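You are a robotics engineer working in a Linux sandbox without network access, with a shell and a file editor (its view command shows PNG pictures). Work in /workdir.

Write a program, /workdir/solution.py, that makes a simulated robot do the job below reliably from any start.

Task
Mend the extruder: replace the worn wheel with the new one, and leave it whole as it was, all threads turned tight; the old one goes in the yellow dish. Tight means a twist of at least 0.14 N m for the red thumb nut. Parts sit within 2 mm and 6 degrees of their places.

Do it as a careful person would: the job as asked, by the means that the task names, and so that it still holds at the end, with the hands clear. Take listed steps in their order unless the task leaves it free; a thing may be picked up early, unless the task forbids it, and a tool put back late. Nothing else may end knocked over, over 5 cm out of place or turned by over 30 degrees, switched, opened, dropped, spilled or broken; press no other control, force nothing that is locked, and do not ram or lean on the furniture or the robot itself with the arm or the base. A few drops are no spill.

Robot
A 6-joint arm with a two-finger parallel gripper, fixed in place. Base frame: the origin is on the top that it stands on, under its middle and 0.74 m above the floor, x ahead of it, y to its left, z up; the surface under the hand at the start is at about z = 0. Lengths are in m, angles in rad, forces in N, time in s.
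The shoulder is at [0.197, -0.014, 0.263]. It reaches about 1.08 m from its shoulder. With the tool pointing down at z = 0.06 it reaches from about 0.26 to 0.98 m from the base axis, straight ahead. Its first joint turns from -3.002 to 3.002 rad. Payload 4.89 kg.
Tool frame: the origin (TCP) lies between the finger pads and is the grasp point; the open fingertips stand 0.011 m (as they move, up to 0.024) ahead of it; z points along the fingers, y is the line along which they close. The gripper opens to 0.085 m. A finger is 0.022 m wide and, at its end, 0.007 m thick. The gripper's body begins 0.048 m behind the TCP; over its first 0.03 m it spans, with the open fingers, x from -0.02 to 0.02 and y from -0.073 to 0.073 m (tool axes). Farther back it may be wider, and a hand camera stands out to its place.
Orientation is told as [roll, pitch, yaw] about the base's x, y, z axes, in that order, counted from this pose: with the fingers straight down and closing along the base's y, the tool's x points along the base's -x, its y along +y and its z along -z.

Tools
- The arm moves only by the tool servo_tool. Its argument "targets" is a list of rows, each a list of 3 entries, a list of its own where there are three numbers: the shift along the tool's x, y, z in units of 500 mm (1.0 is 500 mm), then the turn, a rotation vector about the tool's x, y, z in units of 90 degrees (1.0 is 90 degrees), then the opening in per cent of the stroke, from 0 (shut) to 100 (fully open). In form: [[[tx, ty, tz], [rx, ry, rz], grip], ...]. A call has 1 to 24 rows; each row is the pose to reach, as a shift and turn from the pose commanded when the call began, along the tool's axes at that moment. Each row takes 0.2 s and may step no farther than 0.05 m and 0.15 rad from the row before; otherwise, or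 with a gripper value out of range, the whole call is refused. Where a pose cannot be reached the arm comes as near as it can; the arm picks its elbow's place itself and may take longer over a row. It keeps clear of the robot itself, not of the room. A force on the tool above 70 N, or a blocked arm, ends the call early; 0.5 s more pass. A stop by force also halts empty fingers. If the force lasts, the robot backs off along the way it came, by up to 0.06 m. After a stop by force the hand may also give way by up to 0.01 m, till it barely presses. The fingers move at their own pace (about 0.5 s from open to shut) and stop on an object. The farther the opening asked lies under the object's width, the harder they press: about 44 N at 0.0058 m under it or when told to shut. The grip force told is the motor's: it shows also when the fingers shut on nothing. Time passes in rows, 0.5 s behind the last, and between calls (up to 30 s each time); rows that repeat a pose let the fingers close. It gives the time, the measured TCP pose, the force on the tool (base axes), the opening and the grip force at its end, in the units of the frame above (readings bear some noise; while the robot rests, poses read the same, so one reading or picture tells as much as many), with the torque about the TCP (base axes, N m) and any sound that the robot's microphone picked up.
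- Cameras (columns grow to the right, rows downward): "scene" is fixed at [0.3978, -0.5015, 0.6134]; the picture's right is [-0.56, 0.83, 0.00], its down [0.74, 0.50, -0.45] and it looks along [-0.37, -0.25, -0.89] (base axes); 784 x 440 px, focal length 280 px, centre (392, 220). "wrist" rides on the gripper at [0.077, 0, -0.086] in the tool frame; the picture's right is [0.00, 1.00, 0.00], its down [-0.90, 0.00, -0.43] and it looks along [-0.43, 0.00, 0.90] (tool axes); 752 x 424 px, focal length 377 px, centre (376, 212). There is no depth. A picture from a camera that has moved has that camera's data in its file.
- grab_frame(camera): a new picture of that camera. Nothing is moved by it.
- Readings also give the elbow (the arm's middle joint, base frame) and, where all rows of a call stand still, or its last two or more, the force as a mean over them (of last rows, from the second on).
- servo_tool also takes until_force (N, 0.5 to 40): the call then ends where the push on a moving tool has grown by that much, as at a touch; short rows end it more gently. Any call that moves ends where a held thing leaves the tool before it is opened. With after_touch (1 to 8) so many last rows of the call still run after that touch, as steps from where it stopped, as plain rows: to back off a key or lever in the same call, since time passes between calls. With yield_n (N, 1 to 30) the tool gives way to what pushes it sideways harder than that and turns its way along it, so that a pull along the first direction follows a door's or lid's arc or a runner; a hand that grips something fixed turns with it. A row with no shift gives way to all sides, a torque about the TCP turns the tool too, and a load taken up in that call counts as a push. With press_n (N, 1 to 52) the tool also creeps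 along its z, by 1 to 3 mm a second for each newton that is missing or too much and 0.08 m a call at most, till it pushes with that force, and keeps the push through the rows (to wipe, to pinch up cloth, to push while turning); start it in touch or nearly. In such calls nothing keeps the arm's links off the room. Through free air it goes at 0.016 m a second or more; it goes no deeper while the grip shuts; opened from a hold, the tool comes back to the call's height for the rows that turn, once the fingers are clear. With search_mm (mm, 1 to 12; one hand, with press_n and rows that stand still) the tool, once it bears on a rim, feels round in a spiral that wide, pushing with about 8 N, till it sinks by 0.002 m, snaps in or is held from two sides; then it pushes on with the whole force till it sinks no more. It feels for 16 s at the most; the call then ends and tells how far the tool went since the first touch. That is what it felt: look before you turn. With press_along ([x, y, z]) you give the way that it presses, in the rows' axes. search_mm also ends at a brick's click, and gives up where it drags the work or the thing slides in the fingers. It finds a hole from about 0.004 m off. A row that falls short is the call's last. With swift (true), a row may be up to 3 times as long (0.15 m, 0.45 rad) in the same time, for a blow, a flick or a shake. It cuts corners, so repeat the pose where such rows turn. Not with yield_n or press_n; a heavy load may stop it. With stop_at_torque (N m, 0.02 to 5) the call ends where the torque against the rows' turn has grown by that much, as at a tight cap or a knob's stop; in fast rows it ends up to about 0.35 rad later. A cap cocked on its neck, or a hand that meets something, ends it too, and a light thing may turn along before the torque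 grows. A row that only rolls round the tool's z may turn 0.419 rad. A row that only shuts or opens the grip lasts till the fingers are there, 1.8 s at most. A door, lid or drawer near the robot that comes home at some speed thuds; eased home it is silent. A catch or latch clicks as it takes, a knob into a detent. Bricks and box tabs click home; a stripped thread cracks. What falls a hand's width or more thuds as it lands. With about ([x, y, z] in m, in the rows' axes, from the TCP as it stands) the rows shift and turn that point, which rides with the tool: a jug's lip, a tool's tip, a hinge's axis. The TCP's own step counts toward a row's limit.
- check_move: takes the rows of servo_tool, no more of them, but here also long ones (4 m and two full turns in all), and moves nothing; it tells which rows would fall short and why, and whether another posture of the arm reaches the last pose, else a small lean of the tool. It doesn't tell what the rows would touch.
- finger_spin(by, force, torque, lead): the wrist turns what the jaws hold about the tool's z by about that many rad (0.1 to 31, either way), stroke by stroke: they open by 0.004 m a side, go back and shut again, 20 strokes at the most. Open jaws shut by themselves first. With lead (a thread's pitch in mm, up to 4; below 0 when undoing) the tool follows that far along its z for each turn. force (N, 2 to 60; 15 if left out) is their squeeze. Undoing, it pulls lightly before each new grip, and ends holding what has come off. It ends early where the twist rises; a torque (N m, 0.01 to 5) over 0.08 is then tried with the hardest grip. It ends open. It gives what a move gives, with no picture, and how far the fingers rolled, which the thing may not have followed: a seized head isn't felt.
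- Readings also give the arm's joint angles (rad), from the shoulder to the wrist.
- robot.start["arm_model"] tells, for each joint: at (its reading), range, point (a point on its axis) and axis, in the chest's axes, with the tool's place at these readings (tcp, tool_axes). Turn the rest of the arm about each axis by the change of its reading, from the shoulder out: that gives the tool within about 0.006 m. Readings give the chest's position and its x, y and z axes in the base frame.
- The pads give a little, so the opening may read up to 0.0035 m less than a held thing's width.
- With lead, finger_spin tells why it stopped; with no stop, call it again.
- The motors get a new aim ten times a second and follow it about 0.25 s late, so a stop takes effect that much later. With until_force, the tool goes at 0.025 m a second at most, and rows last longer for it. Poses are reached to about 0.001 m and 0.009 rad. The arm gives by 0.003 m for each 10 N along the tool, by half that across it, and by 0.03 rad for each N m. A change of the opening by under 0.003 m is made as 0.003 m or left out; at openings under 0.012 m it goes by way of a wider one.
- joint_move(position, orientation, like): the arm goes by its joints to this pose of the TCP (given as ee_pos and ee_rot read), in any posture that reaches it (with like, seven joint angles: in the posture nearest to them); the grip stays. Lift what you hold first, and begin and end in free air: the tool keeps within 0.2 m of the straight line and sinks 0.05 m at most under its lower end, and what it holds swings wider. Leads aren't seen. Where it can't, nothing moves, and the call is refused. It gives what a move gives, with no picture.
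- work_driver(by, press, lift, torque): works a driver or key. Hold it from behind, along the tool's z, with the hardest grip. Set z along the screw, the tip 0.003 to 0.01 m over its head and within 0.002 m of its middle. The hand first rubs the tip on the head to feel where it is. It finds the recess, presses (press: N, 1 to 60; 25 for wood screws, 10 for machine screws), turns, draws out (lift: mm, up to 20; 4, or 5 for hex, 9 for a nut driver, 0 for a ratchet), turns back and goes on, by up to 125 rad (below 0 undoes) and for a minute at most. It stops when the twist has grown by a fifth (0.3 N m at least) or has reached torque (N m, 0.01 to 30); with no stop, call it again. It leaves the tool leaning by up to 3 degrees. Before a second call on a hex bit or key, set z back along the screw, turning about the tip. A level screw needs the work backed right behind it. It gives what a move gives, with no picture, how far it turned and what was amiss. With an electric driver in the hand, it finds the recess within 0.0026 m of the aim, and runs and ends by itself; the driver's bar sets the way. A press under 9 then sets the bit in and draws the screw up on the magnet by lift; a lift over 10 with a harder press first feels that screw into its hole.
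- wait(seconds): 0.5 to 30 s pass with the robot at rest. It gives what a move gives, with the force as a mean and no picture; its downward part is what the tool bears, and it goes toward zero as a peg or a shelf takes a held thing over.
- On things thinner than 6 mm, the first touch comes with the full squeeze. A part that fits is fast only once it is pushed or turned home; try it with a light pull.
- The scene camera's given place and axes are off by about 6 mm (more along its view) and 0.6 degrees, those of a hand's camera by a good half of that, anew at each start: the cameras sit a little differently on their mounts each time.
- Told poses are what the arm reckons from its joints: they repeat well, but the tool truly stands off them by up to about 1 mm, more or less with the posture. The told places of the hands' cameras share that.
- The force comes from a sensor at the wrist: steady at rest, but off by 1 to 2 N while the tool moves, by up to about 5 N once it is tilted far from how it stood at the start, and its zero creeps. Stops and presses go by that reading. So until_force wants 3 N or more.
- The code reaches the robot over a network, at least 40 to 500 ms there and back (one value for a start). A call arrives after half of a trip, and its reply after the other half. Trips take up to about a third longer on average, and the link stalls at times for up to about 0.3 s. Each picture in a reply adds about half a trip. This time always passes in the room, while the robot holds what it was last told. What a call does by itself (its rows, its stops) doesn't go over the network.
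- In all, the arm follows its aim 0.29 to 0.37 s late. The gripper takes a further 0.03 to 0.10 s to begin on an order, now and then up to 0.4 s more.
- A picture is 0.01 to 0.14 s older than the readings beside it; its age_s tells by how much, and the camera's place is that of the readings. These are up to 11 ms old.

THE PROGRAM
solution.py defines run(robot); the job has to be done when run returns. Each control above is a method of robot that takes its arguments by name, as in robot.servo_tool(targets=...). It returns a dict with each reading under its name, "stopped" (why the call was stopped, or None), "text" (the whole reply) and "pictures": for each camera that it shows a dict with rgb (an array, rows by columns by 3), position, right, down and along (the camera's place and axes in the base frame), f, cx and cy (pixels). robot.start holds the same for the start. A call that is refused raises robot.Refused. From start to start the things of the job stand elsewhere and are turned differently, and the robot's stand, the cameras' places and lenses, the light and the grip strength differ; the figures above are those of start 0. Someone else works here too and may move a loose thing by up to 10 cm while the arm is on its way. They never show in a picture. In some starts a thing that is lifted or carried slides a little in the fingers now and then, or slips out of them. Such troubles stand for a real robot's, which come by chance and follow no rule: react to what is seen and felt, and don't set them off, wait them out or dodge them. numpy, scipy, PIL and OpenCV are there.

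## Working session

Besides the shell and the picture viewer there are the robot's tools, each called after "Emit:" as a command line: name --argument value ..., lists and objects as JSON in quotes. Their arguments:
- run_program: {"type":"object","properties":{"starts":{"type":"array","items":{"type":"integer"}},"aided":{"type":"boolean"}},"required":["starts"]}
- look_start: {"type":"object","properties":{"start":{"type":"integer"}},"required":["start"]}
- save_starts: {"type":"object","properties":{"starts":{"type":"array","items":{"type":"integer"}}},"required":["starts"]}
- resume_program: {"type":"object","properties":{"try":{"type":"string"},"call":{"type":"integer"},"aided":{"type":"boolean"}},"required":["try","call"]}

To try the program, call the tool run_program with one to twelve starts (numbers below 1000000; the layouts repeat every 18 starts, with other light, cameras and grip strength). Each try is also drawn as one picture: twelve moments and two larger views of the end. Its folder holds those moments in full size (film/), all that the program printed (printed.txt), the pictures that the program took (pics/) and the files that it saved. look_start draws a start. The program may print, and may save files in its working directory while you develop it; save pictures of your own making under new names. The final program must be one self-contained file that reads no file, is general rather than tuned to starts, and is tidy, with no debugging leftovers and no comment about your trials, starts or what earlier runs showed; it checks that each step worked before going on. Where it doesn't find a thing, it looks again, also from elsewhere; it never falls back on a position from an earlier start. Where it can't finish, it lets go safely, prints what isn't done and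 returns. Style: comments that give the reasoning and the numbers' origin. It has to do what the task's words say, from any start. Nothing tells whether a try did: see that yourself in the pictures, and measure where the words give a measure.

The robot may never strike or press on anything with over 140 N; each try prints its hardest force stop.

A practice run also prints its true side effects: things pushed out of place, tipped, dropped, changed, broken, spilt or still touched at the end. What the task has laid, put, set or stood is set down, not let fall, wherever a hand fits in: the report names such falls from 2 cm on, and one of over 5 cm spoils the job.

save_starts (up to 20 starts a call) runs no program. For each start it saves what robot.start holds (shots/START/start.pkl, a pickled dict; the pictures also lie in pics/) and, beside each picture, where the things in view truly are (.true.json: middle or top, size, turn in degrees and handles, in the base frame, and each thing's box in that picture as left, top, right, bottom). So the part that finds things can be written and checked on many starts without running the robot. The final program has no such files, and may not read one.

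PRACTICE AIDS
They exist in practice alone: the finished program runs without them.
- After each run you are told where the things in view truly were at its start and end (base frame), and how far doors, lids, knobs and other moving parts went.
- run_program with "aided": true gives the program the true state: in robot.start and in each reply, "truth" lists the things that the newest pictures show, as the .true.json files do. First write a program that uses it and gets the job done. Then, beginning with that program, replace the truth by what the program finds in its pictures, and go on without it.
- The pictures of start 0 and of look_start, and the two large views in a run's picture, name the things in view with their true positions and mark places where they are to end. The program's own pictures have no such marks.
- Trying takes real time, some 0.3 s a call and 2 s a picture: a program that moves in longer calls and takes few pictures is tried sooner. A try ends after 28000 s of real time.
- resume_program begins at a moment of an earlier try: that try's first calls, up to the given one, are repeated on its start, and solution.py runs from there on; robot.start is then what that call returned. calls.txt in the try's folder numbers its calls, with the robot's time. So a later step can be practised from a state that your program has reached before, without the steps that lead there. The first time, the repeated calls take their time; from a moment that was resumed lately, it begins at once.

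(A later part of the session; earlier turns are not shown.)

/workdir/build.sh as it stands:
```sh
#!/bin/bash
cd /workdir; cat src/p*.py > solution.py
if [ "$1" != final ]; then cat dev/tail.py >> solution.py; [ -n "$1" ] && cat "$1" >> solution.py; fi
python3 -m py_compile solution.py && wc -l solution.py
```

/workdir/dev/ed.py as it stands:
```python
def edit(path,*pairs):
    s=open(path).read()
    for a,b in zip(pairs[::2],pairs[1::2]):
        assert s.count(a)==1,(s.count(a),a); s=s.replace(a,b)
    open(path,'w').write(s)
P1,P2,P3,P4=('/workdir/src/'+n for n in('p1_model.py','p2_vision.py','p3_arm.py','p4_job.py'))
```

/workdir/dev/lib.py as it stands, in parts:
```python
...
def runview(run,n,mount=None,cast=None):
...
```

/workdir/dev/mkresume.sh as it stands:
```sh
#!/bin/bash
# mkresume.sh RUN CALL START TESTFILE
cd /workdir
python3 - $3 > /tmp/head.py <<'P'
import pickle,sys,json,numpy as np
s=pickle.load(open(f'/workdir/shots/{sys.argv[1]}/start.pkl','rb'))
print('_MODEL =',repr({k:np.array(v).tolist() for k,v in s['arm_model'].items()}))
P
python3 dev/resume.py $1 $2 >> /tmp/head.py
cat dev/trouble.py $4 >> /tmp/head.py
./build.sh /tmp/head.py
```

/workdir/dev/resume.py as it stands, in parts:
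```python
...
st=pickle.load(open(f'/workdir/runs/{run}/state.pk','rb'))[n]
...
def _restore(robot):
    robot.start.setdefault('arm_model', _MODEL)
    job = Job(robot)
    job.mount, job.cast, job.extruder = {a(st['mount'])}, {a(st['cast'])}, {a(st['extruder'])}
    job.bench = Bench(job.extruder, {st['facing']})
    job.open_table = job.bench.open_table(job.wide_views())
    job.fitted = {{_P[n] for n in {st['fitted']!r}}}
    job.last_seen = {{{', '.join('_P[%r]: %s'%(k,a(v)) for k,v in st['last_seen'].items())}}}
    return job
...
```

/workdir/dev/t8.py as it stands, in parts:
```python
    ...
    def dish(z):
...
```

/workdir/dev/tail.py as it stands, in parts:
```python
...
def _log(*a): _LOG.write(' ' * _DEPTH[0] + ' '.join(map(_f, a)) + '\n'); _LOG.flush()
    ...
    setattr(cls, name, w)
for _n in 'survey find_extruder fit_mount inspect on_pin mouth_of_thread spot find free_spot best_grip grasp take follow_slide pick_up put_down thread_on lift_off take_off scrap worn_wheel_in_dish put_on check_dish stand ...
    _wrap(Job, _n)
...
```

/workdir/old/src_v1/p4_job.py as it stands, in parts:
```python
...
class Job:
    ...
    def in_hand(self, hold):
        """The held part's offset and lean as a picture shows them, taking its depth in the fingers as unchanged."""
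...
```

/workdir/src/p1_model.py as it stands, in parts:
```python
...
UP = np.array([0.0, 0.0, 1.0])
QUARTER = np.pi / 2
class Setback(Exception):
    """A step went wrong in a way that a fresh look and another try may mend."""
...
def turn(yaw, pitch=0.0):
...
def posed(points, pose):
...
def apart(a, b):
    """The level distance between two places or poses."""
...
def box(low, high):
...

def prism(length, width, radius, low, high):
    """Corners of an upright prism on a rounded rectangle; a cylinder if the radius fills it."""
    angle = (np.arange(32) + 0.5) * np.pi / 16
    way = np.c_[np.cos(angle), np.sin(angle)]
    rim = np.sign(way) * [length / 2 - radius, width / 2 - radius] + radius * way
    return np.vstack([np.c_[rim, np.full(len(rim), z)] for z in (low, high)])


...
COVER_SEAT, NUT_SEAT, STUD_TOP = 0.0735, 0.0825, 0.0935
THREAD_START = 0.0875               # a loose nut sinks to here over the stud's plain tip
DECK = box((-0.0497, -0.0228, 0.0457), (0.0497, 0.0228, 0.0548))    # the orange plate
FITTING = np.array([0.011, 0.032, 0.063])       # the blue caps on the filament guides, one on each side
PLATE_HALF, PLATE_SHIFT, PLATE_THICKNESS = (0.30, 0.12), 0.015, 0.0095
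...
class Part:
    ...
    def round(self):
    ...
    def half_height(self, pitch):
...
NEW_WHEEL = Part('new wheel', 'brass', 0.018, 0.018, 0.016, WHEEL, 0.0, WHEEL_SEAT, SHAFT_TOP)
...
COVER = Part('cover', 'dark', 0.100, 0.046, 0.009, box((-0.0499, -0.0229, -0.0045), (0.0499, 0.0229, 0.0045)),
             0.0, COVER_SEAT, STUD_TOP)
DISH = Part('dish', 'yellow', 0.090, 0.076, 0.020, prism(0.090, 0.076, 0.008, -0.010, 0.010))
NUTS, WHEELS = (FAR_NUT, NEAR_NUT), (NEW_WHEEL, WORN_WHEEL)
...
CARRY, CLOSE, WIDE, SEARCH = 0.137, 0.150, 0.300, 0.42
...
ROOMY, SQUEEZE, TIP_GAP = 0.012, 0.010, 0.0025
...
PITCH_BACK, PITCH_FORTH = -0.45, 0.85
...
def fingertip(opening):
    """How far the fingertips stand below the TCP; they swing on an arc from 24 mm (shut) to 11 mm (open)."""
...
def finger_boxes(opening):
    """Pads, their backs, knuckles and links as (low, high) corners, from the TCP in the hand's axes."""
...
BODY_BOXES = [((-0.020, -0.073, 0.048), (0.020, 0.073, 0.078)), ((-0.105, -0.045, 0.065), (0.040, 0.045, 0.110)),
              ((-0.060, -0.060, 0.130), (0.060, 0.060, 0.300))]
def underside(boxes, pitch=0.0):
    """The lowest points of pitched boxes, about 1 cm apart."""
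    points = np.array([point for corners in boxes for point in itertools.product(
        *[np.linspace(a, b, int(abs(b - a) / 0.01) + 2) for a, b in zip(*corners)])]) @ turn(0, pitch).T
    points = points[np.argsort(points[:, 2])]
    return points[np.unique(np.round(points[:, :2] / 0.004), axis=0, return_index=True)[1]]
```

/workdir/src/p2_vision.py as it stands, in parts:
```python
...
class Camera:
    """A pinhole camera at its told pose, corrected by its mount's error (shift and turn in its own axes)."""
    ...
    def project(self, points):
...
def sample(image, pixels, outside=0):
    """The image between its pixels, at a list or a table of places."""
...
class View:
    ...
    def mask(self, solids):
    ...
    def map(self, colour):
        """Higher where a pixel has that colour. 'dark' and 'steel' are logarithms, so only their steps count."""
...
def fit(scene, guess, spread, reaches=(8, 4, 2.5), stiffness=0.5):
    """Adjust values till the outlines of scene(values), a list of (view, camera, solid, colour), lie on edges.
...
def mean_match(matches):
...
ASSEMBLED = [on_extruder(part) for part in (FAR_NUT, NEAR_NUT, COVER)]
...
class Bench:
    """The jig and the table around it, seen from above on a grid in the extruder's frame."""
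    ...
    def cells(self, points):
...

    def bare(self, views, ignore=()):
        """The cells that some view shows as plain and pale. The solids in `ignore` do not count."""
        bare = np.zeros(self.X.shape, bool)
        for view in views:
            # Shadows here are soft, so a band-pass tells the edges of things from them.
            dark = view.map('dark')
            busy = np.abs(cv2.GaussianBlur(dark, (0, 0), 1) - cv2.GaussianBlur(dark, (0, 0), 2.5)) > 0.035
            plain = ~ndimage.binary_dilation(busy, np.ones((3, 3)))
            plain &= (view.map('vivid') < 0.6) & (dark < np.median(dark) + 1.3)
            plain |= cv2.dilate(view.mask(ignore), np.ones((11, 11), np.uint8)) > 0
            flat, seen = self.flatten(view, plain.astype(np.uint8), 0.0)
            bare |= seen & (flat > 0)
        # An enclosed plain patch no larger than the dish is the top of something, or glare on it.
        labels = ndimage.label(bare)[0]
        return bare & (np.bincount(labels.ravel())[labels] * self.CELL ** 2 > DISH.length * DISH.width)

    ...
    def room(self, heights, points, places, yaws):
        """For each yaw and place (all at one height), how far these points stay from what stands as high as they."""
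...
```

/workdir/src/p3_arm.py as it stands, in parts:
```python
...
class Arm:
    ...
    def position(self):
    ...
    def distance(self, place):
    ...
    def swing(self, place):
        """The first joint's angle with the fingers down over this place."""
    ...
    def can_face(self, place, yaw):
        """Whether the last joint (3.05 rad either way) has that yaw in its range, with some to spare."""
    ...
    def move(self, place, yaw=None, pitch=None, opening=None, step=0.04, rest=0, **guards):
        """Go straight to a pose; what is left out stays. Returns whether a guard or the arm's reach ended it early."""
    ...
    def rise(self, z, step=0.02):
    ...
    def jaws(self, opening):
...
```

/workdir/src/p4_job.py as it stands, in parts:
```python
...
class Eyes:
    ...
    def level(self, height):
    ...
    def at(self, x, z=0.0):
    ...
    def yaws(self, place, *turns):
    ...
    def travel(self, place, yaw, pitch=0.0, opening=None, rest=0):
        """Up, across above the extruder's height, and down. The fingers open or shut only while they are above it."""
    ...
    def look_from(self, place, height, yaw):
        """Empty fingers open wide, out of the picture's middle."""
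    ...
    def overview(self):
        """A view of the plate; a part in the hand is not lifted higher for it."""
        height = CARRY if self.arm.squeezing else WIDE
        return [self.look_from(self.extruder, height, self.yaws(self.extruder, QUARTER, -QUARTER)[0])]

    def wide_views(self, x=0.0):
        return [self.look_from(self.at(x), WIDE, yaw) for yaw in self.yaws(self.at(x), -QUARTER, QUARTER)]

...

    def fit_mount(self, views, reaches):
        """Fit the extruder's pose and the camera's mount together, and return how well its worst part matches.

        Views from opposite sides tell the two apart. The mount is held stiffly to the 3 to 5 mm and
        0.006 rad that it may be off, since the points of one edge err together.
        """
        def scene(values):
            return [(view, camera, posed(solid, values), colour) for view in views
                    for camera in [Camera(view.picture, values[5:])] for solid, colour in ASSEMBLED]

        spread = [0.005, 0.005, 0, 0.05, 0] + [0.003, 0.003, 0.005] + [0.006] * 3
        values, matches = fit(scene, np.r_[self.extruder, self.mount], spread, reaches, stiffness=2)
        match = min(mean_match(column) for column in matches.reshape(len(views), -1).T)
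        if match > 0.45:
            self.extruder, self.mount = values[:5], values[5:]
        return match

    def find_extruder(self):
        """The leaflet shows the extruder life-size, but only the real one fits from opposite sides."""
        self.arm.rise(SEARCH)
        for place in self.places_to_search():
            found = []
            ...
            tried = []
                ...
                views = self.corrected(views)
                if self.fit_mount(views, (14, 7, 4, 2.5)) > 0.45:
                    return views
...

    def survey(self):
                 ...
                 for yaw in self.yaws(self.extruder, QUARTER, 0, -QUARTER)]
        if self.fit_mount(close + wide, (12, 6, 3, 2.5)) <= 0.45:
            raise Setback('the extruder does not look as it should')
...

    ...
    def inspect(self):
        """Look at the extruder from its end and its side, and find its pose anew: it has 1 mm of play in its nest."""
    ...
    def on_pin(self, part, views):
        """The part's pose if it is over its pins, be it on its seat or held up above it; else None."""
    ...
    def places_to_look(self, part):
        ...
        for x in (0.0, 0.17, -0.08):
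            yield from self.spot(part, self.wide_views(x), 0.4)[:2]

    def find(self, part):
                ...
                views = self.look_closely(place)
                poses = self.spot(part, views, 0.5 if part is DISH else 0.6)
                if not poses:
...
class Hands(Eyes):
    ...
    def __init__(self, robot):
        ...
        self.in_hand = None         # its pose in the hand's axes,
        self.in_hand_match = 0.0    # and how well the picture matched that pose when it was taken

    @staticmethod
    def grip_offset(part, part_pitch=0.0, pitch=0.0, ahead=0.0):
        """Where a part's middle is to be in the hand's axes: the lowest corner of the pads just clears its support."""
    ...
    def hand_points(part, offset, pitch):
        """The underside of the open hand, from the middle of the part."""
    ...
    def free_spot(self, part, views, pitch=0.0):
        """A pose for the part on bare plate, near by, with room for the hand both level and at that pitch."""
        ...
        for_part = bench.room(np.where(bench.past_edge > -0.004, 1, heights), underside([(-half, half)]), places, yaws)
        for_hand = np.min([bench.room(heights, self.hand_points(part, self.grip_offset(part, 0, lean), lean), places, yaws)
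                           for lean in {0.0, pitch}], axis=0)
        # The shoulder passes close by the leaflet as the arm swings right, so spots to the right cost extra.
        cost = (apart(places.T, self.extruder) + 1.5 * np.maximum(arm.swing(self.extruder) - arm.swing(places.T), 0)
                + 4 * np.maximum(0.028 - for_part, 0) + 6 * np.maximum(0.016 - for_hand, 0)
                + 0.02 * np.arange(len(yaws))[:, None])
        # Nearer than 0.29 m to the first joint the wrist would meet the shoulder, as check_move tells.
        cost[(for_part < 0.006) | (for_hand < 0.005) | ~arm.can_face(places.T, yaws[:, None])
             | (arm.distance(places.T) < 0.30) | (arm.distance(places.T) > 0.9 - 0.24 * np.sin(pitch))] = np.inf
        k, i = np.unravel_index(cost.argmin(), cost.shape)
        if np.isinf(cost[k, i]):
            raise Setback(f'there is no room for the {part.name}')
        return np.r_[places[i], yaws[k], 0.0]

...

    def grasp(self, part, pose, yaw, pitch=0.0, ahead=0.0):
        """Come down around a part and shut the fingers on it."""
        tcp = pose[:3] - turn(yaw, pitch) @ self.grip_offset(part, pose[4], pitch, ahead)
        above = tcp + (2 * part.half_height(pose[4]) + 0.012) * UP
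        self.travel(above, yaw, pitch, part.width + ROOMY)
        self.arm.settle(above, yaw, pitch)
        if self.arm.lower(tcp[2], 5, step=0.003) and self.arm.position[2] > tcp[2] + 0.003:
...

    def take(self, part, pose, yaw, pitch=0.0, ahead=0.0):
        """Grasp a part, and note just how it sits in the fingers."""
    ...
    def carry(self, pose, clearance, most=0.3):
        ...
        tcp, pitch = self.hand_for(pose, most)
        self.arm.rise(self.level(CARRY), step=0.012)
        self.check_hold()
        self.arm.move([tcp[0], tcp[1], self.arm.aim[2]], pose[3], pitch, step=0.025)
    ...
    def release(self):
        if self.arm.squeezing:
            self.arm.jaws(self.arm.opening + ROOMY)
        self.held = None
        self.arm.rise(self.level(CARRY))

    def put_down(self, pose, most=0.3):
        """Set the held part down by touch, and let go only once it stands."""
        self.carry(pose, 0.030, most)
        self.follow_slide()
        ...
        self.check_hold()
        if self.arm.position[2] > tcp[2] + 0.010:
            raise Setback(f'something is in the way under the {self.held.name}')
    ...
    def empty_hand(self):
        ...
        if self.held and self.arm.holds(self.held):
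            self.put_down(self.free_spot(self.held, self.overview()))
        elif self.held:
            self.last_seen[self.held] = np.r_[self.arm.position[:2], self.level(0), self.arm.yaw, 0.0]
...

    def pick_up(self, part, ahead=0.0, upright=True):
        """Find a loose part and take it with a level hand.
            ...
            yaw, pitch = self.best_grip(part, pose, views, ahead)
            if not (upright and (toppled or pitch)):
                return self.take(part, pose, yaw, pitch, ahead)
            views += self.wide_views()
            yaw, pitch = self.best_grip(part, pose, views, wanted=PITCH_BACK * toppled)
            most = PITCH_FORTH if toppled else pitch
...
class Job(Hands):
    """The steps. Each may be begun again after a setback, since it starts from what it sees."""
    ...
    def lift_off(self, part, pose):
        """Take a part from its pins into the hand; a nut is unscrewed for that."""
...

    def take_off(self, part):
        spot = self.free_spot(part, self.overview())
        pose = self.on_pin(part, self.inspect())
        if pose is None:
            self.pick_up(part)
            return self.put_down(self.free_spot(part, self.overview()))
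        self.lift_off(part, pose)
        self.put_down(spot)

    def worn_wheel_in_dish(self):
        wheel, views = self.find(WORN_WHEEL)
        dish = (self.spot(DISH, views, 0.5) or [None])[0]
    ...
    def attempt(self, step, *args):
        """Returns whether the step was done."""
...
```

View /workdir/dev/lean50.png

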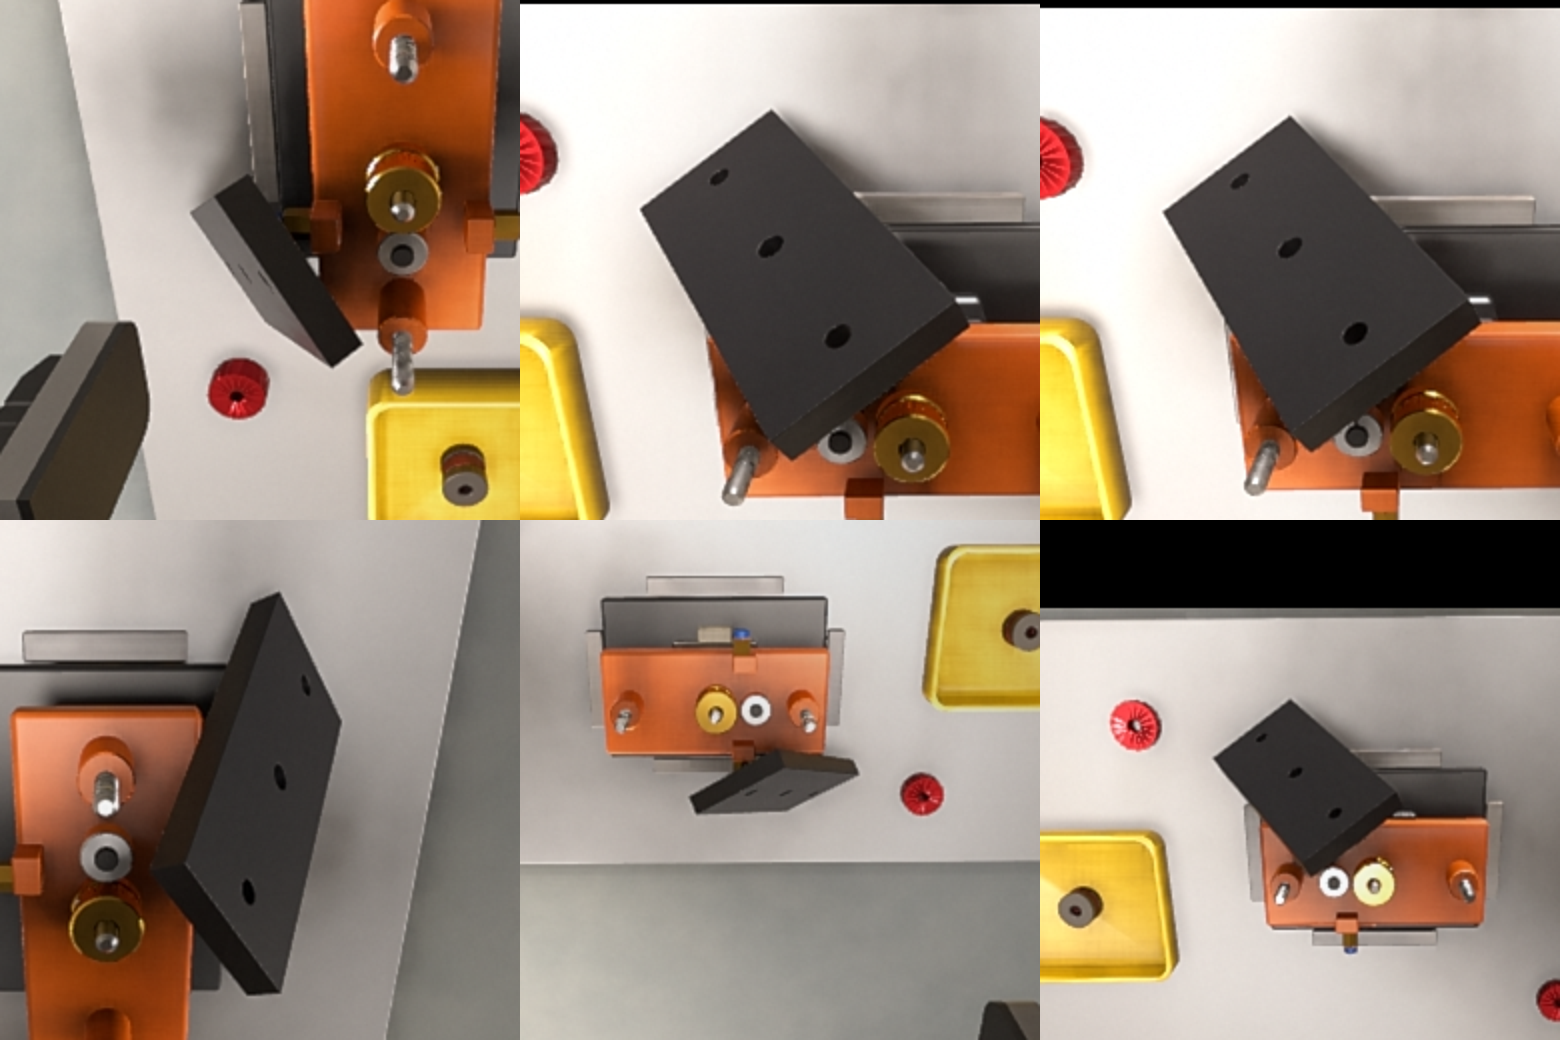

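```bash
cd /workdir && cp -r src old/src_v3 && python3 - <<'P'
exec(open('/workdir/dev/ed.py').read())
edit(P4,
'''    def fit_mount(self, views, reaches):''','''    def fit_mount(self, views, *stages):''',
'''        0.006 rad that it may be off, since the points of one edge err together.
        """''','''        0.006 rad that it may be off, since the points of one edge err together. Each stage names the
        solids to use, and how far to look for their edges.
        """''',
'''for camera in [Camera(view.picture, values[5:])] for solid, colour in ASSEMBLED]''',
'''for camera in [Camera(view.picture, values[5:])] for solid, colour in solids]''',
'''        values, matches = fit(scene, np.r_[self.extruder, self.mount], spread, reaches, stiffness=2)
''','''        values = np.r_[self.extruder, self.mount]
        for solids, reaches in stages:
            values, matches = fit(scene, values, spread, reaches, stiffness=2)
''',
'''                if self.fit_mount(views, (14, 7, 4, 2.5)) > 0.45:''',
'''                # The nuts go first: nothing near them is red, so they are caught from farthest off.
                if self.fit_mount(views, (ASSEMBLED[:2], (30, 20)), (ASSEMBLED, (14, 7, 4, 2.5))) > 0.45:''',
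'''self.fit_mount(close + wide, (12, 6, 3, 2.5))''','''self.fit_mount(close + wide, (ASSEMBLED, (12, 6, 3, 2.5)))''',
)
P
grep -h "< free_spot" -B0 runs/026_start{3,38,41,44}/log.txt | head -20; grep -h "  extruder" runs/026_start{3,38,41,44}/log.txt | awk 'NR%14==3' | cut -c1-80; grep -h "fit dark" runs/026_start*/log.txt | awk '{print $NF}' | sort -n | uniq -c | awk '{b=int($2*10); h[b]+=$1} END{for(i=0;i<=10;i++)print i,h[i]}'
```

```text
 < free_spot [0.4888 0.2477 0.0157 0.7818 0.0000]
--
 < free_spot [0.5593 0.1909 0.0157 2.3529 0.0000]
--
 < free_spot [0.5878 0.2615 0.0137 2.3697 0.0000]
--
 < free_spot [0.5878 0.2615 0.0137 2.3546 0.0000]
--
 < free_spot [0.6432 0.1350 0.0158 -0.7821 0.0000]
--
 < free_spot [0.5156 0.2194 0.0158 0.7867 0.0000]
--
 < free_spot [0.7135 0.2483 0.0138 2.3739 0.0000]
--
 < free_spot [0.4998 -0.2300 0.0156 -0.0023 0.0000]
--
 < free_spot [0.5296 -0.3001 0.0156 1.5688 0.0000]
--
 < free_spot [0.5997 -0.2403 0.0136 0.0127 0.0000]
--
  extruder [0.4529 0.0993 0.0092 0.7818 0.0000] [0.0028 -0.0005 0.0009 -0.0042 0
   extruder [0.4533 0.0986 0.0092 0.8000 0.0000]
   extruder [0.5229 0.1000 0.0093 0.7969 0.0000]
   extruder [0.3887 -0.2995 0.0091 -0.0014 0.0000]
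   extruder [0.5570 0.1341 0.0088 0.7834 0.0000]
0 89
1 464
2 134
3 204
4 165
5 51
6 40
7 71
8 106
9 52
10 6
```

```bash
cd /workdir && python3 - <<'P'
import re,glob
# flat-cover matches in close views
for f in sorted(glob.glob('runs/026_*/log.txt')+glob.glob('runs/02[0-5]_*/log.txt')):
    ls=open(f).read().split('\n'); out=[]
    for i,l in enumerate(ls):
        if '> spot cover' in l and l.rstrip().endswith('0.6000'):
            j=i+1; ms=[]
            while 'fit' in ls[j]: ms.append(float(ls[j].split()[-1])); j+=1
            out.append(max(ms,default=0))
    print(f.split('/')[1],out[:8])
P
```

```text
020_start15 [0.9926, 1.0, 0.9998]
020_start9 [0.9999]
021_start9 []
022_start9 []
023_start9 []
024_start9 []
025_start9 [0.9996, 1.0, 0.9039]
026_start3 [0.9998]
026_start36 [1.0, 0.9786, 1.0, 0.9665, 0.9452, 0.9901]
026_start38 [1.0]
026_start40 [1.0]
026_start41 [0.9818]
026_start42 [0.9979]
026_start43 [0.9866]
026_start44 [0.9669]
026_start46 [0.9561]
026_start47 [0.9833]
026_start49 [0.9912]
026_start50 [1.0, 0.4591, 0.4657, 0.4353, 0.4557, 0.4709, 0.3842, 0.4335]
```

```bash
cd /workdir && cat > dev/slant.py <<'P'
def slanted(points, values):
    """Points of a thing at any slant, given by its middle and a rotation vector."""
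    return Rotation.from_rotvec(values[3:]).apply(points) + values[:3]


def fit_slanted_cover(views, near, extruder):
    half = np.array([COVER.length, COVER.width, COVER.height]) / 2
    points = np.array(list(itertools.product(np.linspace(-0.9, 0.9, 9), np.linspace(-0.8, 0.8, 4), (-0.7, 0.7)))) * half
    foot = posed(box((-0.064, -0.049, 0), (0.064, 0.049, 0.006)), extruder)
    maps = []
    for view in views:
        dark = np.clip((view.map('dark') - np.median(view.map('dark')) - 0.6) / 0.3, -1, 1)
        dark = np.minimum(dark, 1 - 2 * view.map('vivid'))
        maps.append(np.where(view.mask([foot]), np.minimum(dark, 0), dark) * (1 - view.hidden))

    def score(trials):
        axes = Rotation.from_rotvec(trials[:, 3:]).as_matrix()
        placed = points @ axes.transpose(0, 2, 1) + trials[:, None, :3]
        total = -1e3 * np.maximum(extruder[2] - placed[..., 2].min(axis=1), 0)
        for view, image in zip(views, maps):
            sight = trials[:, :3] - view.camera.position
            area = np.abs(np.einsum('ni,nij->nj', sight, axes)) @ (half[2] / half) / np.linalg.norm(sight, axis=1)
            total += (area + AREA0) * sample(image.astype(np.float32), view.camera.project(placed)).mean(axis=1)
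        return total

    rng = np.random.default_rng(0)
    trials = np.c_[rng.uniform([-0.12, -0.12, 0], [0.12, 0.12, 0.11], (20000, 3)) + [*near[:2], extruder[2]],
                   Rotation.random(20000, rng).as_rotvec()]
    trials = trials[np.argsort(-score(trials))[:100]]
    for size in np.geomspace(1, 0.1, 30):
        moved = trials + rng.normal(size=(20, *trials.shape)) * size * ([0.01] * 3 + [0.3] * 3)
        moved[0] = trials
        trials = moved[score(moved.reshape(-1, 6)).reshape(20, -1).argmax(axis=0), np.arange(len(trials))]
    sc = score(trials)
    fits = [fit(lambda v: [(view, view.camera, slanted(COVER.solid, v), 'dark') for view in views], trial,
                [0.005] * 3 + [0.1] * 3, (14, 8, 4, 2.5)) for trial in trials[np.argsort(-sc)[:8]]]
    if DEBUG:
        for k, (v, m) in zip(np.argsort(-sc), fits):
            print(np.round(sc[k], 2), np.round(trials[k, :3], 3), np.round(v[:3], 4), np.round(np.abs(Rotation.from_rotvec(v[3:]).as_matrix()[2]), 2), np.round(m, 2))
    return max(((values, mean_match(matches)) for values, matches in fits), key=lambda item: item[1])
AREA0, DEBUG = 0.0, True
P
python3 - <<'P'
exec(open('/workdir/dev/lib.py').read()); exec(open('/workdir/dev/slant.py').read())
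run='026_start50'
for ns in ((178,180),(178,180,185),(187,190),(178,180,187,190)):
    vs=[runview(run,n) for n in ns]; ex=vs[0].st['extruder']
    t=time.time(); v,m=fit_slanted_cover(vs,[0.5243,0.1686],ex); print(ns,v,m,time.time()-t)
P
```

```text
0.52 [0.438 0.347 0.069] [0.4282 0.3912 0.0362] [0.09 0.31 0.95] [0.5  0.94]
0.51 [0.436 0.338 0.075] [0.4328 0.3669 0.0543] [0.6  0.35 0.71] [0.77 0.2 ]
0.48 [0.443 0.33  0.082] [0.4386 0.3768 0.0501] [0.31 0.95 0.02] [0.74 0.72]
0.46 [0.441 0.331 0.081] [0.438  0.3772 0.0496] [0.3  0.95 0.01] [0.79 0.76]
0.43 [0.443 0.333 0.086] [0.4428 0.3648 0.0591] [0.5  0.18 0.85] [0.66 0.17]
0.43 [0.442 0.32  0.089] [0.4321 0.3752 0.0471] [0.19 0.98 0.06] [0.73 0.9 ]
0.42 [0.456 0.32  0.095] [0.4593 0.3264 0.0926] [0.38 0.06 0.92] [0.67  nan]
0.42 [0.45  0.335 0.084] [0.4445 0.3629 0.0589] [0.27 0.93 0.25] [0.57 0.34]
(178, 180) [ 0.43208856  0.37522726  0.04714399 -1.49831202 -0.42308971  0.73706968] 0.8135428939480335 1.3086154460906982
0.51 [0.424 0.347 0.065] [0.4381 0.3797 0.0468] [0.3  0.95 0.07] [0.71 0.95  nan]
0.44 [0.423 0.35  0.071] [0.4378 0.3783 0.0488] [0.3  0.96 0.  ] [0.74 0.76 0.07]
0.43 [0.575 0.16  0.052] [0.5747 0.1628 0.0585] [0.83 0.25 0.5 ] [0.85 0.84 0.92]
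0.43 [0.458 0.354 0.079] [0.4537 0.3735 0.0557] [0.35 0.91 0.24] [0.51 0.4   nan]
0.42 [0.574 0.16  0.052] [0.5747 0.1628 0.0585] [0.83 0.25 0.5 ] [0.85 0.84 0.92]
0.41 [0.576 0.161 0.053] [0.5747 0.1628 0.0585] [0.83 0.25 0.5 ] [0.85 0.84 0.92]
0.41 [0.456 0.338 0.081] [0.4516 0.367  0.0591] [0.29 0.92 0.24] [0.53 0.4   nan]
0.41 [0.575 0.161 0.056] [0.5747 0.1628 0.0585] [0.83 0.25 0.5 ] [0.85 0.84 0.92]
(178, 180, 185) [ 0.57471837  0.16280636  0.05849168 -1.50924279  0.51006732 -2.76303974] 0.8718453666528369 1.5835201740264893
0.35 [0.574 0.16  0.055] [0.5748 0.1627 0.058 ] [0.83 0.25 0.5 ] [0.92 0.93]
0.35 [0.575 0.16  0.053] [0.5748 0.1627 0.058 ] [0.83 0.25 0.5 ] [0.92 0.94]
0.34 [0.575 0.161 0.055] [0.5748 0.1627 0.058 ] [0.83 0.25 0.5 ] [0.92 0.93]
0.34 [0.574 0.16  0.056] [0.5748 0.1627 0.0579] [0.83 0.25 0.5 ] [0.92 0.93]
0.34 [0.574 0.16  0.056] [0.5747 0.1627 0.058 ] [0.83 0.25 0.5 ] [0.92 0.93]
0.33 [0.575 0.161 0.056] [0.5748 0.1627 0.058 ] [0.83 0.25 0.5 ] [0.92 0.93]
0.33 [0.575 0.161 0.054] [0.5748 0.1627 0.0579] [0.83 0.25 0.5 ] [0.92 0.93]
0.33 [0.576 0.16  0.054] [0.5748 0.1627 0.0579] [0.83 0.25 0.5 ] [0.92 0.93]
(187, 190) [ 0.57475346  0.16272977  0.05795713 -1.50949253  0.50076478 -2.76241355] 0.9310910897611668 1.1075403690338135
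0.7 [0.442 0.359 0.068] [0.4377 0.381  0.0457] [0.41 0.19 0.89] [0.57 0.29  nan 0.26]
0.69 [0.443 0.355 0.061] [0.4379 0.3813 0.0457] [0.3  0.95 0.06] [0.71 0.84  nan 0.62]
0.68 [0.446 0.354 0.075] [0.4411 0.3676 0.0564] [0.51 0.2  0.84] [0.66 0.16  nan 0.3 ]
0.65 [0.446 0.352 0.076] [0.441  0.3678 0.0562] [0.51 0.2  0.84] [0.66 0.19  nan 0.3 ]
0.65 [0.443 0.365 0.062] [0.448  0.3792 0.0547] [0.62 0.76 0.21] [0.13 0.11  nan 0.46]
0.64 [0.434 0.347 0.069] [0.4328 0.3661 0.0547] [0.6  0.35 0.72] [0.74 0.21  nan 0.12]
0.62 [0.45  0.348 0.08 ] [0.4509 0.3564 0.0757] [0.73 0.59 0.35] [0.07 0.17  nan 0.23]
0.61 [0.438 0.354 0.07 ] [0.4467 0.352  0.0749] [0.79 0.43 0.44] [0.12 0.21  nan 0.26]
(178, 180, 187, 190) [ 0.43786071  0.38133581  0.04565807  0.49169381 -1.66119856 -1.52716779] 0.7245817245817245 2.151270866394043
```

```bash
cd /workdir && python3 - <<'P'
exec(open('/workdir/dev/ed.py').read())
edit(P1,
'''def prism(length''','''def lattice(low, high, spacing):
    """Points that fill a box."""
    lines = [np.linspace(a, b, int(abs(b - a) / spacing) + 2) for a, b in zip(low, high)]
    return np.array(list(itertools.product(*lines)))


def prism(length''',
'''DISH = Part(''','''COVER_ON_EDGE = Part('cover', 'dark', 0.100, 0.009, 0.046, COVER.solid[:, [0, 2, 1]])
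DISH = Part(''',
'''    points = np.array([point for corners in boxes for point in itertools.product(
        *[np.linspace(a, b, int(abs(b - a) / 0.01) + 2) for a, b in zip(*corners)])]) @ turn(0, pitch).T
''','''    points = np.vstack([lattice(*corners, 0.01) for corners in boxes]) @ turn(0, pitch).T
''',
'''DECK = box(''','''FOOT = box((-0.064, -0.049, 0.0), (0.064, 0.049, 0.006))            # dark, with the nest around it
DECK = box(''')
edit(P2,
'''    def bare(self, views''','''    def slanting_cover(self, views):
        """The cover's middle and axes at whatever slant it has, and how well that matches.

        Random poses climb to where their silhouettes take in the most dark pixels and the fewest others;
        the best are then fitted to edges. Darkness off the plate or on the extruder's foot tells nothing.
        """
        plate, maps = self.points(0.0)[self.past_edge < 0], []
        for view in views:
            dark = np.clip((view.map('dark') - np.median(view.map('dark')) - 0.6) / 0.3, -1, 1)
            telling = view.mask([plate]) > view.mask([posed(FOOT, self.pose)])
            maps.append(np.minimum(np.minimum(dark, 1 - 2 * view.map('vivid')), telling) * (1 - view.hidden))
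        half = COVER.solid[-1]
        points = lattice(-0.85 * half, 0.85 * half, 0.012)

        def score(trials):
            axes = Rotation.from_rotvec(trials[:, 3:]).as_matrix()
            placed = points @ axes.transpose(0, 2, 1) + trials[:, None, :3]
            total = -100 * np.maximum(self.pose[2] - PLATE_THICKNESS - placed[..., 2].min(axis=1), 0)
            for view, image in zip(views, maps):
                sight = trials[:, :3] - view.camera.position
                area = np.abs(np.einsum('ni,nij->nj', sight, axes)) @ (half[2] / half) / np.linalg.norm(sight, axis=1)
                total += area * sample(image, view.camera.project(placed)).mean(axis=1)
            return total

        random = np.random.default_rng(0)
        trials = np.c_[random.choice(plate, 30000) + np.outer(random.uniform(0, 0.11, 30000), UP),
                       Rotation.random(30000, random).as_rotvec()]
        trials = trials[np.argsort(-score(trials))[:200]]
        for size in np.geomspace(1, 0.1, 30):
            moved = trials + random.normal(size=(20, *trials.shape)) * size * np.repeat([0.01, 0.3], 3)
            moved[0] = trials
            trials = moved[score(moved.reshape(-1, 6)).reshape(20, -1).argmax(axis=0), np.arange(len(trials))]

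        def scene(values):
            solid = Rotation.from_rotvec(values[3:]).apply(COVER.solid) + values[:3]
            return [(view, view.camera, solid, COVER.colour) for view in views]

        values, matches = max((fit(scene, trial, np.repeat([0.005, 0.1], 3), (12, 8, 4, 2.5))
                               for trial in trials[np.argsort(-score(trials))[:60:3]]),
                              key=lambda item: np.nansum(item[1]))
        return values[:3], Rotation.from_rotvec(values[3:]).as_matrix(), mean_match(matches)

    def bare(self, views''')
edit(P4,
'''        """A view of the plate; a part in the hand is not lifted higher for it."""
        height = CARRY if self.arm.squeezing else WIDE
        return [self.look_from(self.extruder, height, self.yaws(self.extruder, QUARTER, -QUARTER)[0])]
''','''        return [self.look_from(self.extruder, WIDE, self.yaws(self.extruder, QUARTER, -QUARTER)[0])]
''',
'''    def wide_views(self, x=0.0):
        return [self.look_from(self.at(x), WIDE, yaw) for''','''    def from_both_sides(self, x=0.0, height=WIDE):
        return [self.look_from(self.at(x), height, yaw) for''',
'self.spot(part, self.wide_views(x), 0.4)','self.spot(part, self.from_both_sides(x), 0.4)',
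'views += self.wide_views()','views += self.from_both_sides()',
'''poses = self.spot(part, views, 0.5 if part is DISH else 0.6)''','''# A cover that lies flat matches by 0.9 or more; below 0.8 it is on a slant.
                poses = self.spot(part, views, {DISH: 0.5, COVER: 0.8}.get(part, 0.6))''',
'''        self.in_hand_match = 0.0    # and how well the picture matched that pose when it was taken
''','''        self.in_hand_match = 0.0    # and how well the picture matched that pose when it was taken
        self.way_back = {}          # where parts stood on the plate when they were last picked up
''',
'''        cost = (apart(places.T, self.extruder) + 1.5 * np.maximum(arm.swing(self.extruder) - arm.swing(places.T), 0)
                + 4 * np.maximum(0.028 - for_part, 0) + 6 * np.maximum(0.016 - for_hand, 0)
                + 0.02 * np.arange(len(yaws))[:, None])
''','''        cost = (apart(places.T, self.extruder) + 1.5 * np.maximum(arm.swing(self.extruder) - arm.swing(places.T), 0)
                + 4 * np.maximum(0.028 - for_part, 0) + 6 * np.maximum(0.016 - for_hand, 0)
                + 100 * np.maximum(0.006 - np.minimum(for_part, for_hand), 0) + 0.02 * np.arange(len(yaws))[:, None])
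''',
'''        cost[(for_part < 0.006) | (for_hand < 0.005) | ~arm.can_face(places.T, yaws[:, None])
             | (arm.distance(places.T) < 0.30) | (arm.distance(places.T) > 0.9 - 0.24 * np.sin(pitch))] = np.inf
        k, i = np.unravel_index(cost.argmin(), cost.shape)
        if np.isinf(cost[k, i]):
            raise Setback(f'there is no room for the {part.name}')
''','''        cost[~arm.can_face(places.T, yaws[:, None]) | (arm.distance(places.T) < 0.30)
             | (arm.distance(places.T) > 0.9 - 0.24 * np.sin(pitch))] = np.inf
        k, i = np.unravel_index(cost.argmin(), cost.shape)
''',
'''        for_hand = np.min([bench.room(heights, self.hand_points(part, self.grip_offset(part, 0, lean), lean), places, yaws)
                           for lean in {0.0, pitch}], axis=0)
''','''        hand = np.vstack([self.hand_points(part, self.grip_offset(part, 0, lean), lean) for lean in {0.0, pitch}])
        for_hand = bench.room(heights, hand, places, yaws)
''',
'''    def grasp(self, part, pose, yaw, pitch=0.0, ahead=0.0):
        """Come down around a part and shut the fingers on it."""
        tcp = pose[:3] - turn(yaw, pitch) @ self.grip_offset(part, pose[4], pitch, ahead)
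        above = tcp + (2 * part.half_height(pose[4]) + 0.012) * UP
        self.travel(above, yaw, pitch, part.width + ROOMY)
''','''    def grasp_at(self, part, tcp, yaw, pitch, opening, depth):
        """Come down around a part, by that depth from its top, and shut the fingers on it."""
        above = tcp + (depth + 0.012) * UP
        self.travel(above, yaw, pitch, opening)
''',
'''    def take(self, part, pose''','''    def grasp(self, part, pose, yaw, pitch=0.0, ahead=0.0):
        tcp = pose[:3] - turn(yaw, pitch) @ self.grip_offset(part, pose[4], pitch, ahead)
        self.grasp_at(part, tcp, yaw, pitch, part.width + ROOMY, 2 * part.half_height(pose[4]))

    def take(self, part, pose''',
'''        self.arm.rise(self.level(CARRY), step=0.012)
''','''        hangs = self.held.half_height(self.in_hand[4]) - self.in_hand[2]
        self.arm.rise(self.level(max(CARRY, STUD_TOP + 0.014 + hangs)), step=0.012)
''',
'''            self.arm.jaws(self.arm.opening + ROOMY)
        self.held = None
''','''            self.arm.jaws(self.arm.opening + ROOMY)
            if self.held is COVER_ON_EDGE:
                # The hand cannot lay it over; one finger tips it, and the other keeps out of its way.
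                self.arm.jaws(COVER.width + ROOMY)
                self.arm.move(self.arm.aim + COVER.width * turn(self.arm.yaw)[:, 1], until_force=5)
        self.held = None
''',
'''    def put_down(self, pose, most=0.3):
        """Set the held part down by touch, and let go only once it stands."""''','''    def put_down(self, pose, most=0.3, early=0.010):
        """Set the held part down by touch, and let go once it stands, unless it touches more than `early` too high."""''',
'''        if self.arm.position[2] > tcp[2] + 0.010:''','''        if self.arm.position[2] > tcp[2] + early:''',
'''            self.put_down(self.free_spot(self.held, self.overview()))
        elif''','''            spot = self.way_back.pop(self.held, None)
            if spot is None:
                spot = self.free_spot(self.held, self.from_both_sides(0.14, CLOSE))
            self.put_down(spot, early=np.inf)
        elif''',
'''    def pick_up(self, part, ahead''','''    def slanting_grips(self, middle, axes, views):
        """Grips of a level hand on the cover, across its width or its thickness, the best first."""
        body = lattice(COVER.solid[0], COVER.solid[-1], 0.003) @ axes.T + middle
        heights, grips = self.heights(views, [body]), []
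        for (part, across), side, along in itertools.product(
                zip((COVER, COVER_ON_EDGE), axes.T[1:]), (-QUARTER, QUARTER), np.linspace(-0.04, 0.04, 9)):
            yaw, tips = np.arctan2(across[1], across[0]) + side, middle + along * axes[:, 0]
            # The tips go 8 mm past the lower of the two sides, and open around all that stands between them.
            tips[2] = max(tips[2] - abs(across[2]) * part.width / 2 - 0.008,
                          self.level(heights[self.bench.cells(tips)] + TIP_GAP))
            x, y, z = ((body - tips) @ turn(yaw)).T
            between = y[(np.abs(x) < 0.014) & (z > -0.005)]
            # Jaws that meet a side at over 50 degrees skid off it, and the palm is 70 mm above the tips.
            if abs(across[2]) < 0.76 and len(between) and np.ptp(between) + ROOMY < 0.085 and z.max() < 0.064:
                opening = np.ptp(between) + ROOMY
                tcp = tips + turn(yaw) @ [0, (between.min() + between.max()) / 2, fingertip(part.width)]
                gap = self.bench.room(heights, underside(finger_boxes(opening) + BODY_BOXES), tcp[None], [yaw])[0, 0]
                length = axes[:, 0] @ turn(yaw)
                lean = -np.arctan(length[2] / length[0])
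                # After room counts: square to the sides, near the middle, and such that pitching lays it flat.
                merit = (min(gap, 0.004) + min(gap, 0.012) / 4 - 0.008 * across[2] ** 2 - 0.04 * abs(along)
                         - 0.002 * (part is COVER_ON_EDGE) - 0.002 * max(lean, 0))
                grips.append((merit, part, tcp, yaw, opening, z.max(), lean))
        return [grip[1:] for grip in sorted(grips, key=lambda grip: -grip[0])]

    def lay_flat(self):
        """Take the cover from where it leans or stands after a fall, and lay it on the plate."""
        views = self.from_both_sides() + [self.look_from(self.extruder, WIDE, self.extruder[3])]
        middle, axes, match = self.bench.slanting_cover(views)
        for part, tcp, yaw, opening, depth, lean in self.slanting_grips(middle, axes, views) if match > 0.55 else ():
            if self.arm.can_face(tcp, yaw) and self.arm.reaches(tcp, yaw, 0.0):
                spot = self.free_spot(COVER, views, np.clip(-lean, 0, PITCH_FORTH))
                self.grasp_at(part, tcp, yaw, 0.0, opening, depth)
                self.held, self.in_hand_match = part, 0.0
                self.in_hand = np.r_[((middle - self.arm.position) @ self.arm.attitude) * [1, 0, 1], 0, lean]
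                self.put_down(spot + [0, 0, (part.height - COVER.height) / 2, 0, 0], PITCH_FORTH, early=np.inf)
                self.last_seen[COVER] = spot
                return
        raise Setback('the cover was not found, or the fingers cannot get at it')

    def find(self, part):
        try:
            return super().find(part)
        except Setback:
            if part is not COVER:
                raise
        self.lay_flat()
        return super().find(part)

    def pick_up(self, part, ahead''',
'''            if not (upright and (toppled or pitch)):
                return''','''            if not (upright and (toppled or pitch)):
                if support == 0:
                    self.way_back[part] = np.r_[pose[:2], self.level(part.height / 2), yaw, 0.0]
                return''',
'''        spot = self.free_spot(part, self.overview())
        pose = self.on_pin(part, self.inspect())
        if pose is None:
            self.pick_up(part)
            return self.put_down(self.free_spot(part, self.overview()))
        self.lift_off(part, pose)
        self.put_down(spot)
''','''        spot = self.free_spot(part, self.overview())
        pose = self.on_pin(part, self.inspect())
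        if pose is not None:
            self.lift_off(part, pose)
        elif self.out_of_the_way(self.find(part)[0]):
            return
        else:
            self.pick_up(part)
        self.put_down(spot)
''',
'''    def take_off(self, part):''','''    def out_of_the_way(self, pose):
        """Whether a part that has slipped lies neither on the extruder nor in the dish."""
        return pose[2] < self.level(0.02) and apart(pose, self.last_seen.get(DISH, pose)) > DISH.length / 2

    def take_off(self, part):''',
)
P
sed -i 's/job.wide_views()/job.from_both_sides()/' dev/trouble.py
sed -i "s/check_dish stand_clear'/check_dish stand_clear lay_flat slanting_grips grasp_at'/" dev/tail.py
cat >> dev/tail.py <<'P'
_sc = Bench.slanting_cover
def _sc2(self, views):
    r = _sc(self, views); _log('  slanting', r[0], np.abs(r[1][2]), 'match', r[2]); return r
Bench.slanting_cover = _sc2
P
./build.sh; python3 - <<'P'
exec(open('/workdir/dev/lib.py').read())
run='026_start50'
for ns in ((178,180),(178,180,185),(187,190),(178,180,187,190)):
    vs=[runview(run,n) for n in ns]; ex=vs[0].st['extruder']
    b=Bench(ex,1)
    t=time.time(); mid,ax,m=b.slanting_cover(vs); print(ns,mid,np.abs(ax[2]),m,time.time()-t)
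vs=[runview(run,n) for n in (187,190)]; mid,ax,m=b.slanting_cover(vs)
j=Job.__new__(Job); j.extruder=ex; j.bench=b; j.fitted={NEW_WHEEL}; j.last_seen={}
t=time.time()
for g in j.slanting_grips(mid,ax,vs)[:8]: print(g[0].width,np.round(g[1],4),np.round(g[2:],3))
print(time.time()-t)
P
grep -n "17[5-9]\|18[0-2]" runs/026_start50/calls.txt | head; cat dev/resume.py
```

```text
1440 solution.py
(178, 180) [ 0.41250513 -0.01511818  0.04240028] [0.95047258 0.01216663 0.3105702 ] 0.0 1.9914021492004395
(178, 180, 185) [0.57472099 0.16280007 0.05849309] [0.82713427 0.25415583 0.50125214] 0.8698019532004081 2.592538595199585
(187, 190) [0.57475587 0.16272615 0.05794035] [0.82759994 0.25018166 0.50248132] 0.9310923910445787 2.4405174255371094
(178, 180, 187, 190) [0.5748035  0.16271864 0.05864143] [0.8281095  0.25197933 0.50074053] 0.8914603490005848 4.153097152709961
0.046 [0.5746 0.1621 0.0657] [ 2.946  0.07   0.063 -1.011]
0.046 [0.5746 0.1621 0.0657] [-0.196  0.07   0.063  1.011]
0.046 [0.5691 0.1608 0.074 ] [ 2.946  0.07   0.055 -1.011]
0.046 [0.5691 0.1608 0.074 ] [-0.196  0.07   0.055  1.011]
0.046 [0.5637 0.1601 0.0822] [ 2.946  0.069  0.046 -1.011]
0.009 [0.554  0.1579 0.1051] [ 4.366  0.037  0.026 -1.234]
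0.046 [0.5637 0.1601 0.0822] [-0.196  0.069  0.046  1.011]
0.046 [0.5583 0.16   0.0905] [ 2.946  0.067  0.038 -1.011]
1.66379714012146
175:175 650.5 s servo_tool
176:176 653.1 s servo_tool
177:177 654.4 s servo_tool
178:178 654.5 s grab_frame
179:179 658.2 s servo_tool
180:180 658.3 s grab_frame
181:181 660.3 s servo_tool
182:182 660.3 s grab_frame
418:418 1179.1 s servo_tool
419:419 1179.2 s grab_frame
# dev: make a header that restores the job's state of an earlier run at a look
import sys,pickle,numpy as np
run,n=sys.argv[1],int(sys.argv[2])
st=pickle.load(open(f'/workdir/runs/{run}/state.pk','rb'))[n]
a=lambda x:'np.array(%r)'%np.round(np.array(x,float),6).tolist()
print(f'''
_P = {{p.name: p for p in NUTS + WHEELS + (COVER, DISH)}}
def _restore(robot):
    robot.start.setdefault('arm_model', _MODEL)
    job = Job(robot)
    job.mount, job.cast, job.extruder = {a(st['mount'])}, {a(st['cast'])}, {a(st['extruder'])}
    job.bench = Bench(job.extruder, {st['facing']})
    job.open_table = job.bench.open_table(job.wide_views())
    job.fitted = {{_P[n] for n in {st['fitted']!r}}}
    job.last_seen = {{{', '.join('_P[%r]: %s'%(k,a(v)) for k,v in st['last_seen'].items())}}}
    return job
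''')
```

Emit:
save_starts --starts '[50]'

```text
shots/50: start.pkl, pics/000_scene.true.json, pics/000_wrist.true.json
```

```bash
cd /workdir && sed -i 's/job.wide_views()/job.from_both_sides()/' dev/resume.py && cat > dev/f6.py <<'P'
@_test
def run(job):
    print('cover', job.attempt(job.put_on, COVER))
TRIES = 3
P
ls shots/50; dev/mkresume.sh 026_start50 178 50 dev/f6.py
```

```text
pics
start.pkl
1481 solution.py
```

Emit:
resume_program --try "026_start50" --call 178 --aided true

```text
start 50: the program ran to its end; ended at 831 s after 93 calls; force stops 0; side effects: none; picture: runs/028_start50/film.png
truly, at the start (base frame, m): new wheel middle [0.347, 0.141, 0.017], turned -1.0 degrees; extruder cover middle [0.523, 0.17, 0.087], turned 45.0 degrees; red thumb nut middle [0.496, 0.143, 0.098], turned 45.0 degrees; red thumb nut middle [0.55, 0.197, 0.098], turned 45.0 degrees; feed scrap top [0.612, 0.293, 0.013], turned 45.0 degrees; extruder leaflet middle [0.377, 0.438, 0.133], turned 49.0 degrees
truly, at the end (base frame, m): extruder cover middle [0.524, 0.169, 0.088], turned 45.0 degrees; red thumb nut middle [0.396, 0.156, 0.016], turned 45.0 degrees; red thumb nut middle [0.644, 0.205, 0.016], turned -47.0 degrees; worn wheel middle [0.612, 0.293, 0.021], turned 44.0 degrees; feed scrap top [0.612, 0.293, 0.013], turned 45.0 degrees; extruder middle [0.523, 0.169, 0.056], turned 45.0 degrees; repair jig plate middle [0.513, 0.18, 0.01], turned 45.0 degrees; yellow dish middle [0.612, 0.293, 0.02], turned 45.0 degrees; extruder leaflet middle [0.377, 0.438, 0.133], turned 49.0 degrees
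cover True
```

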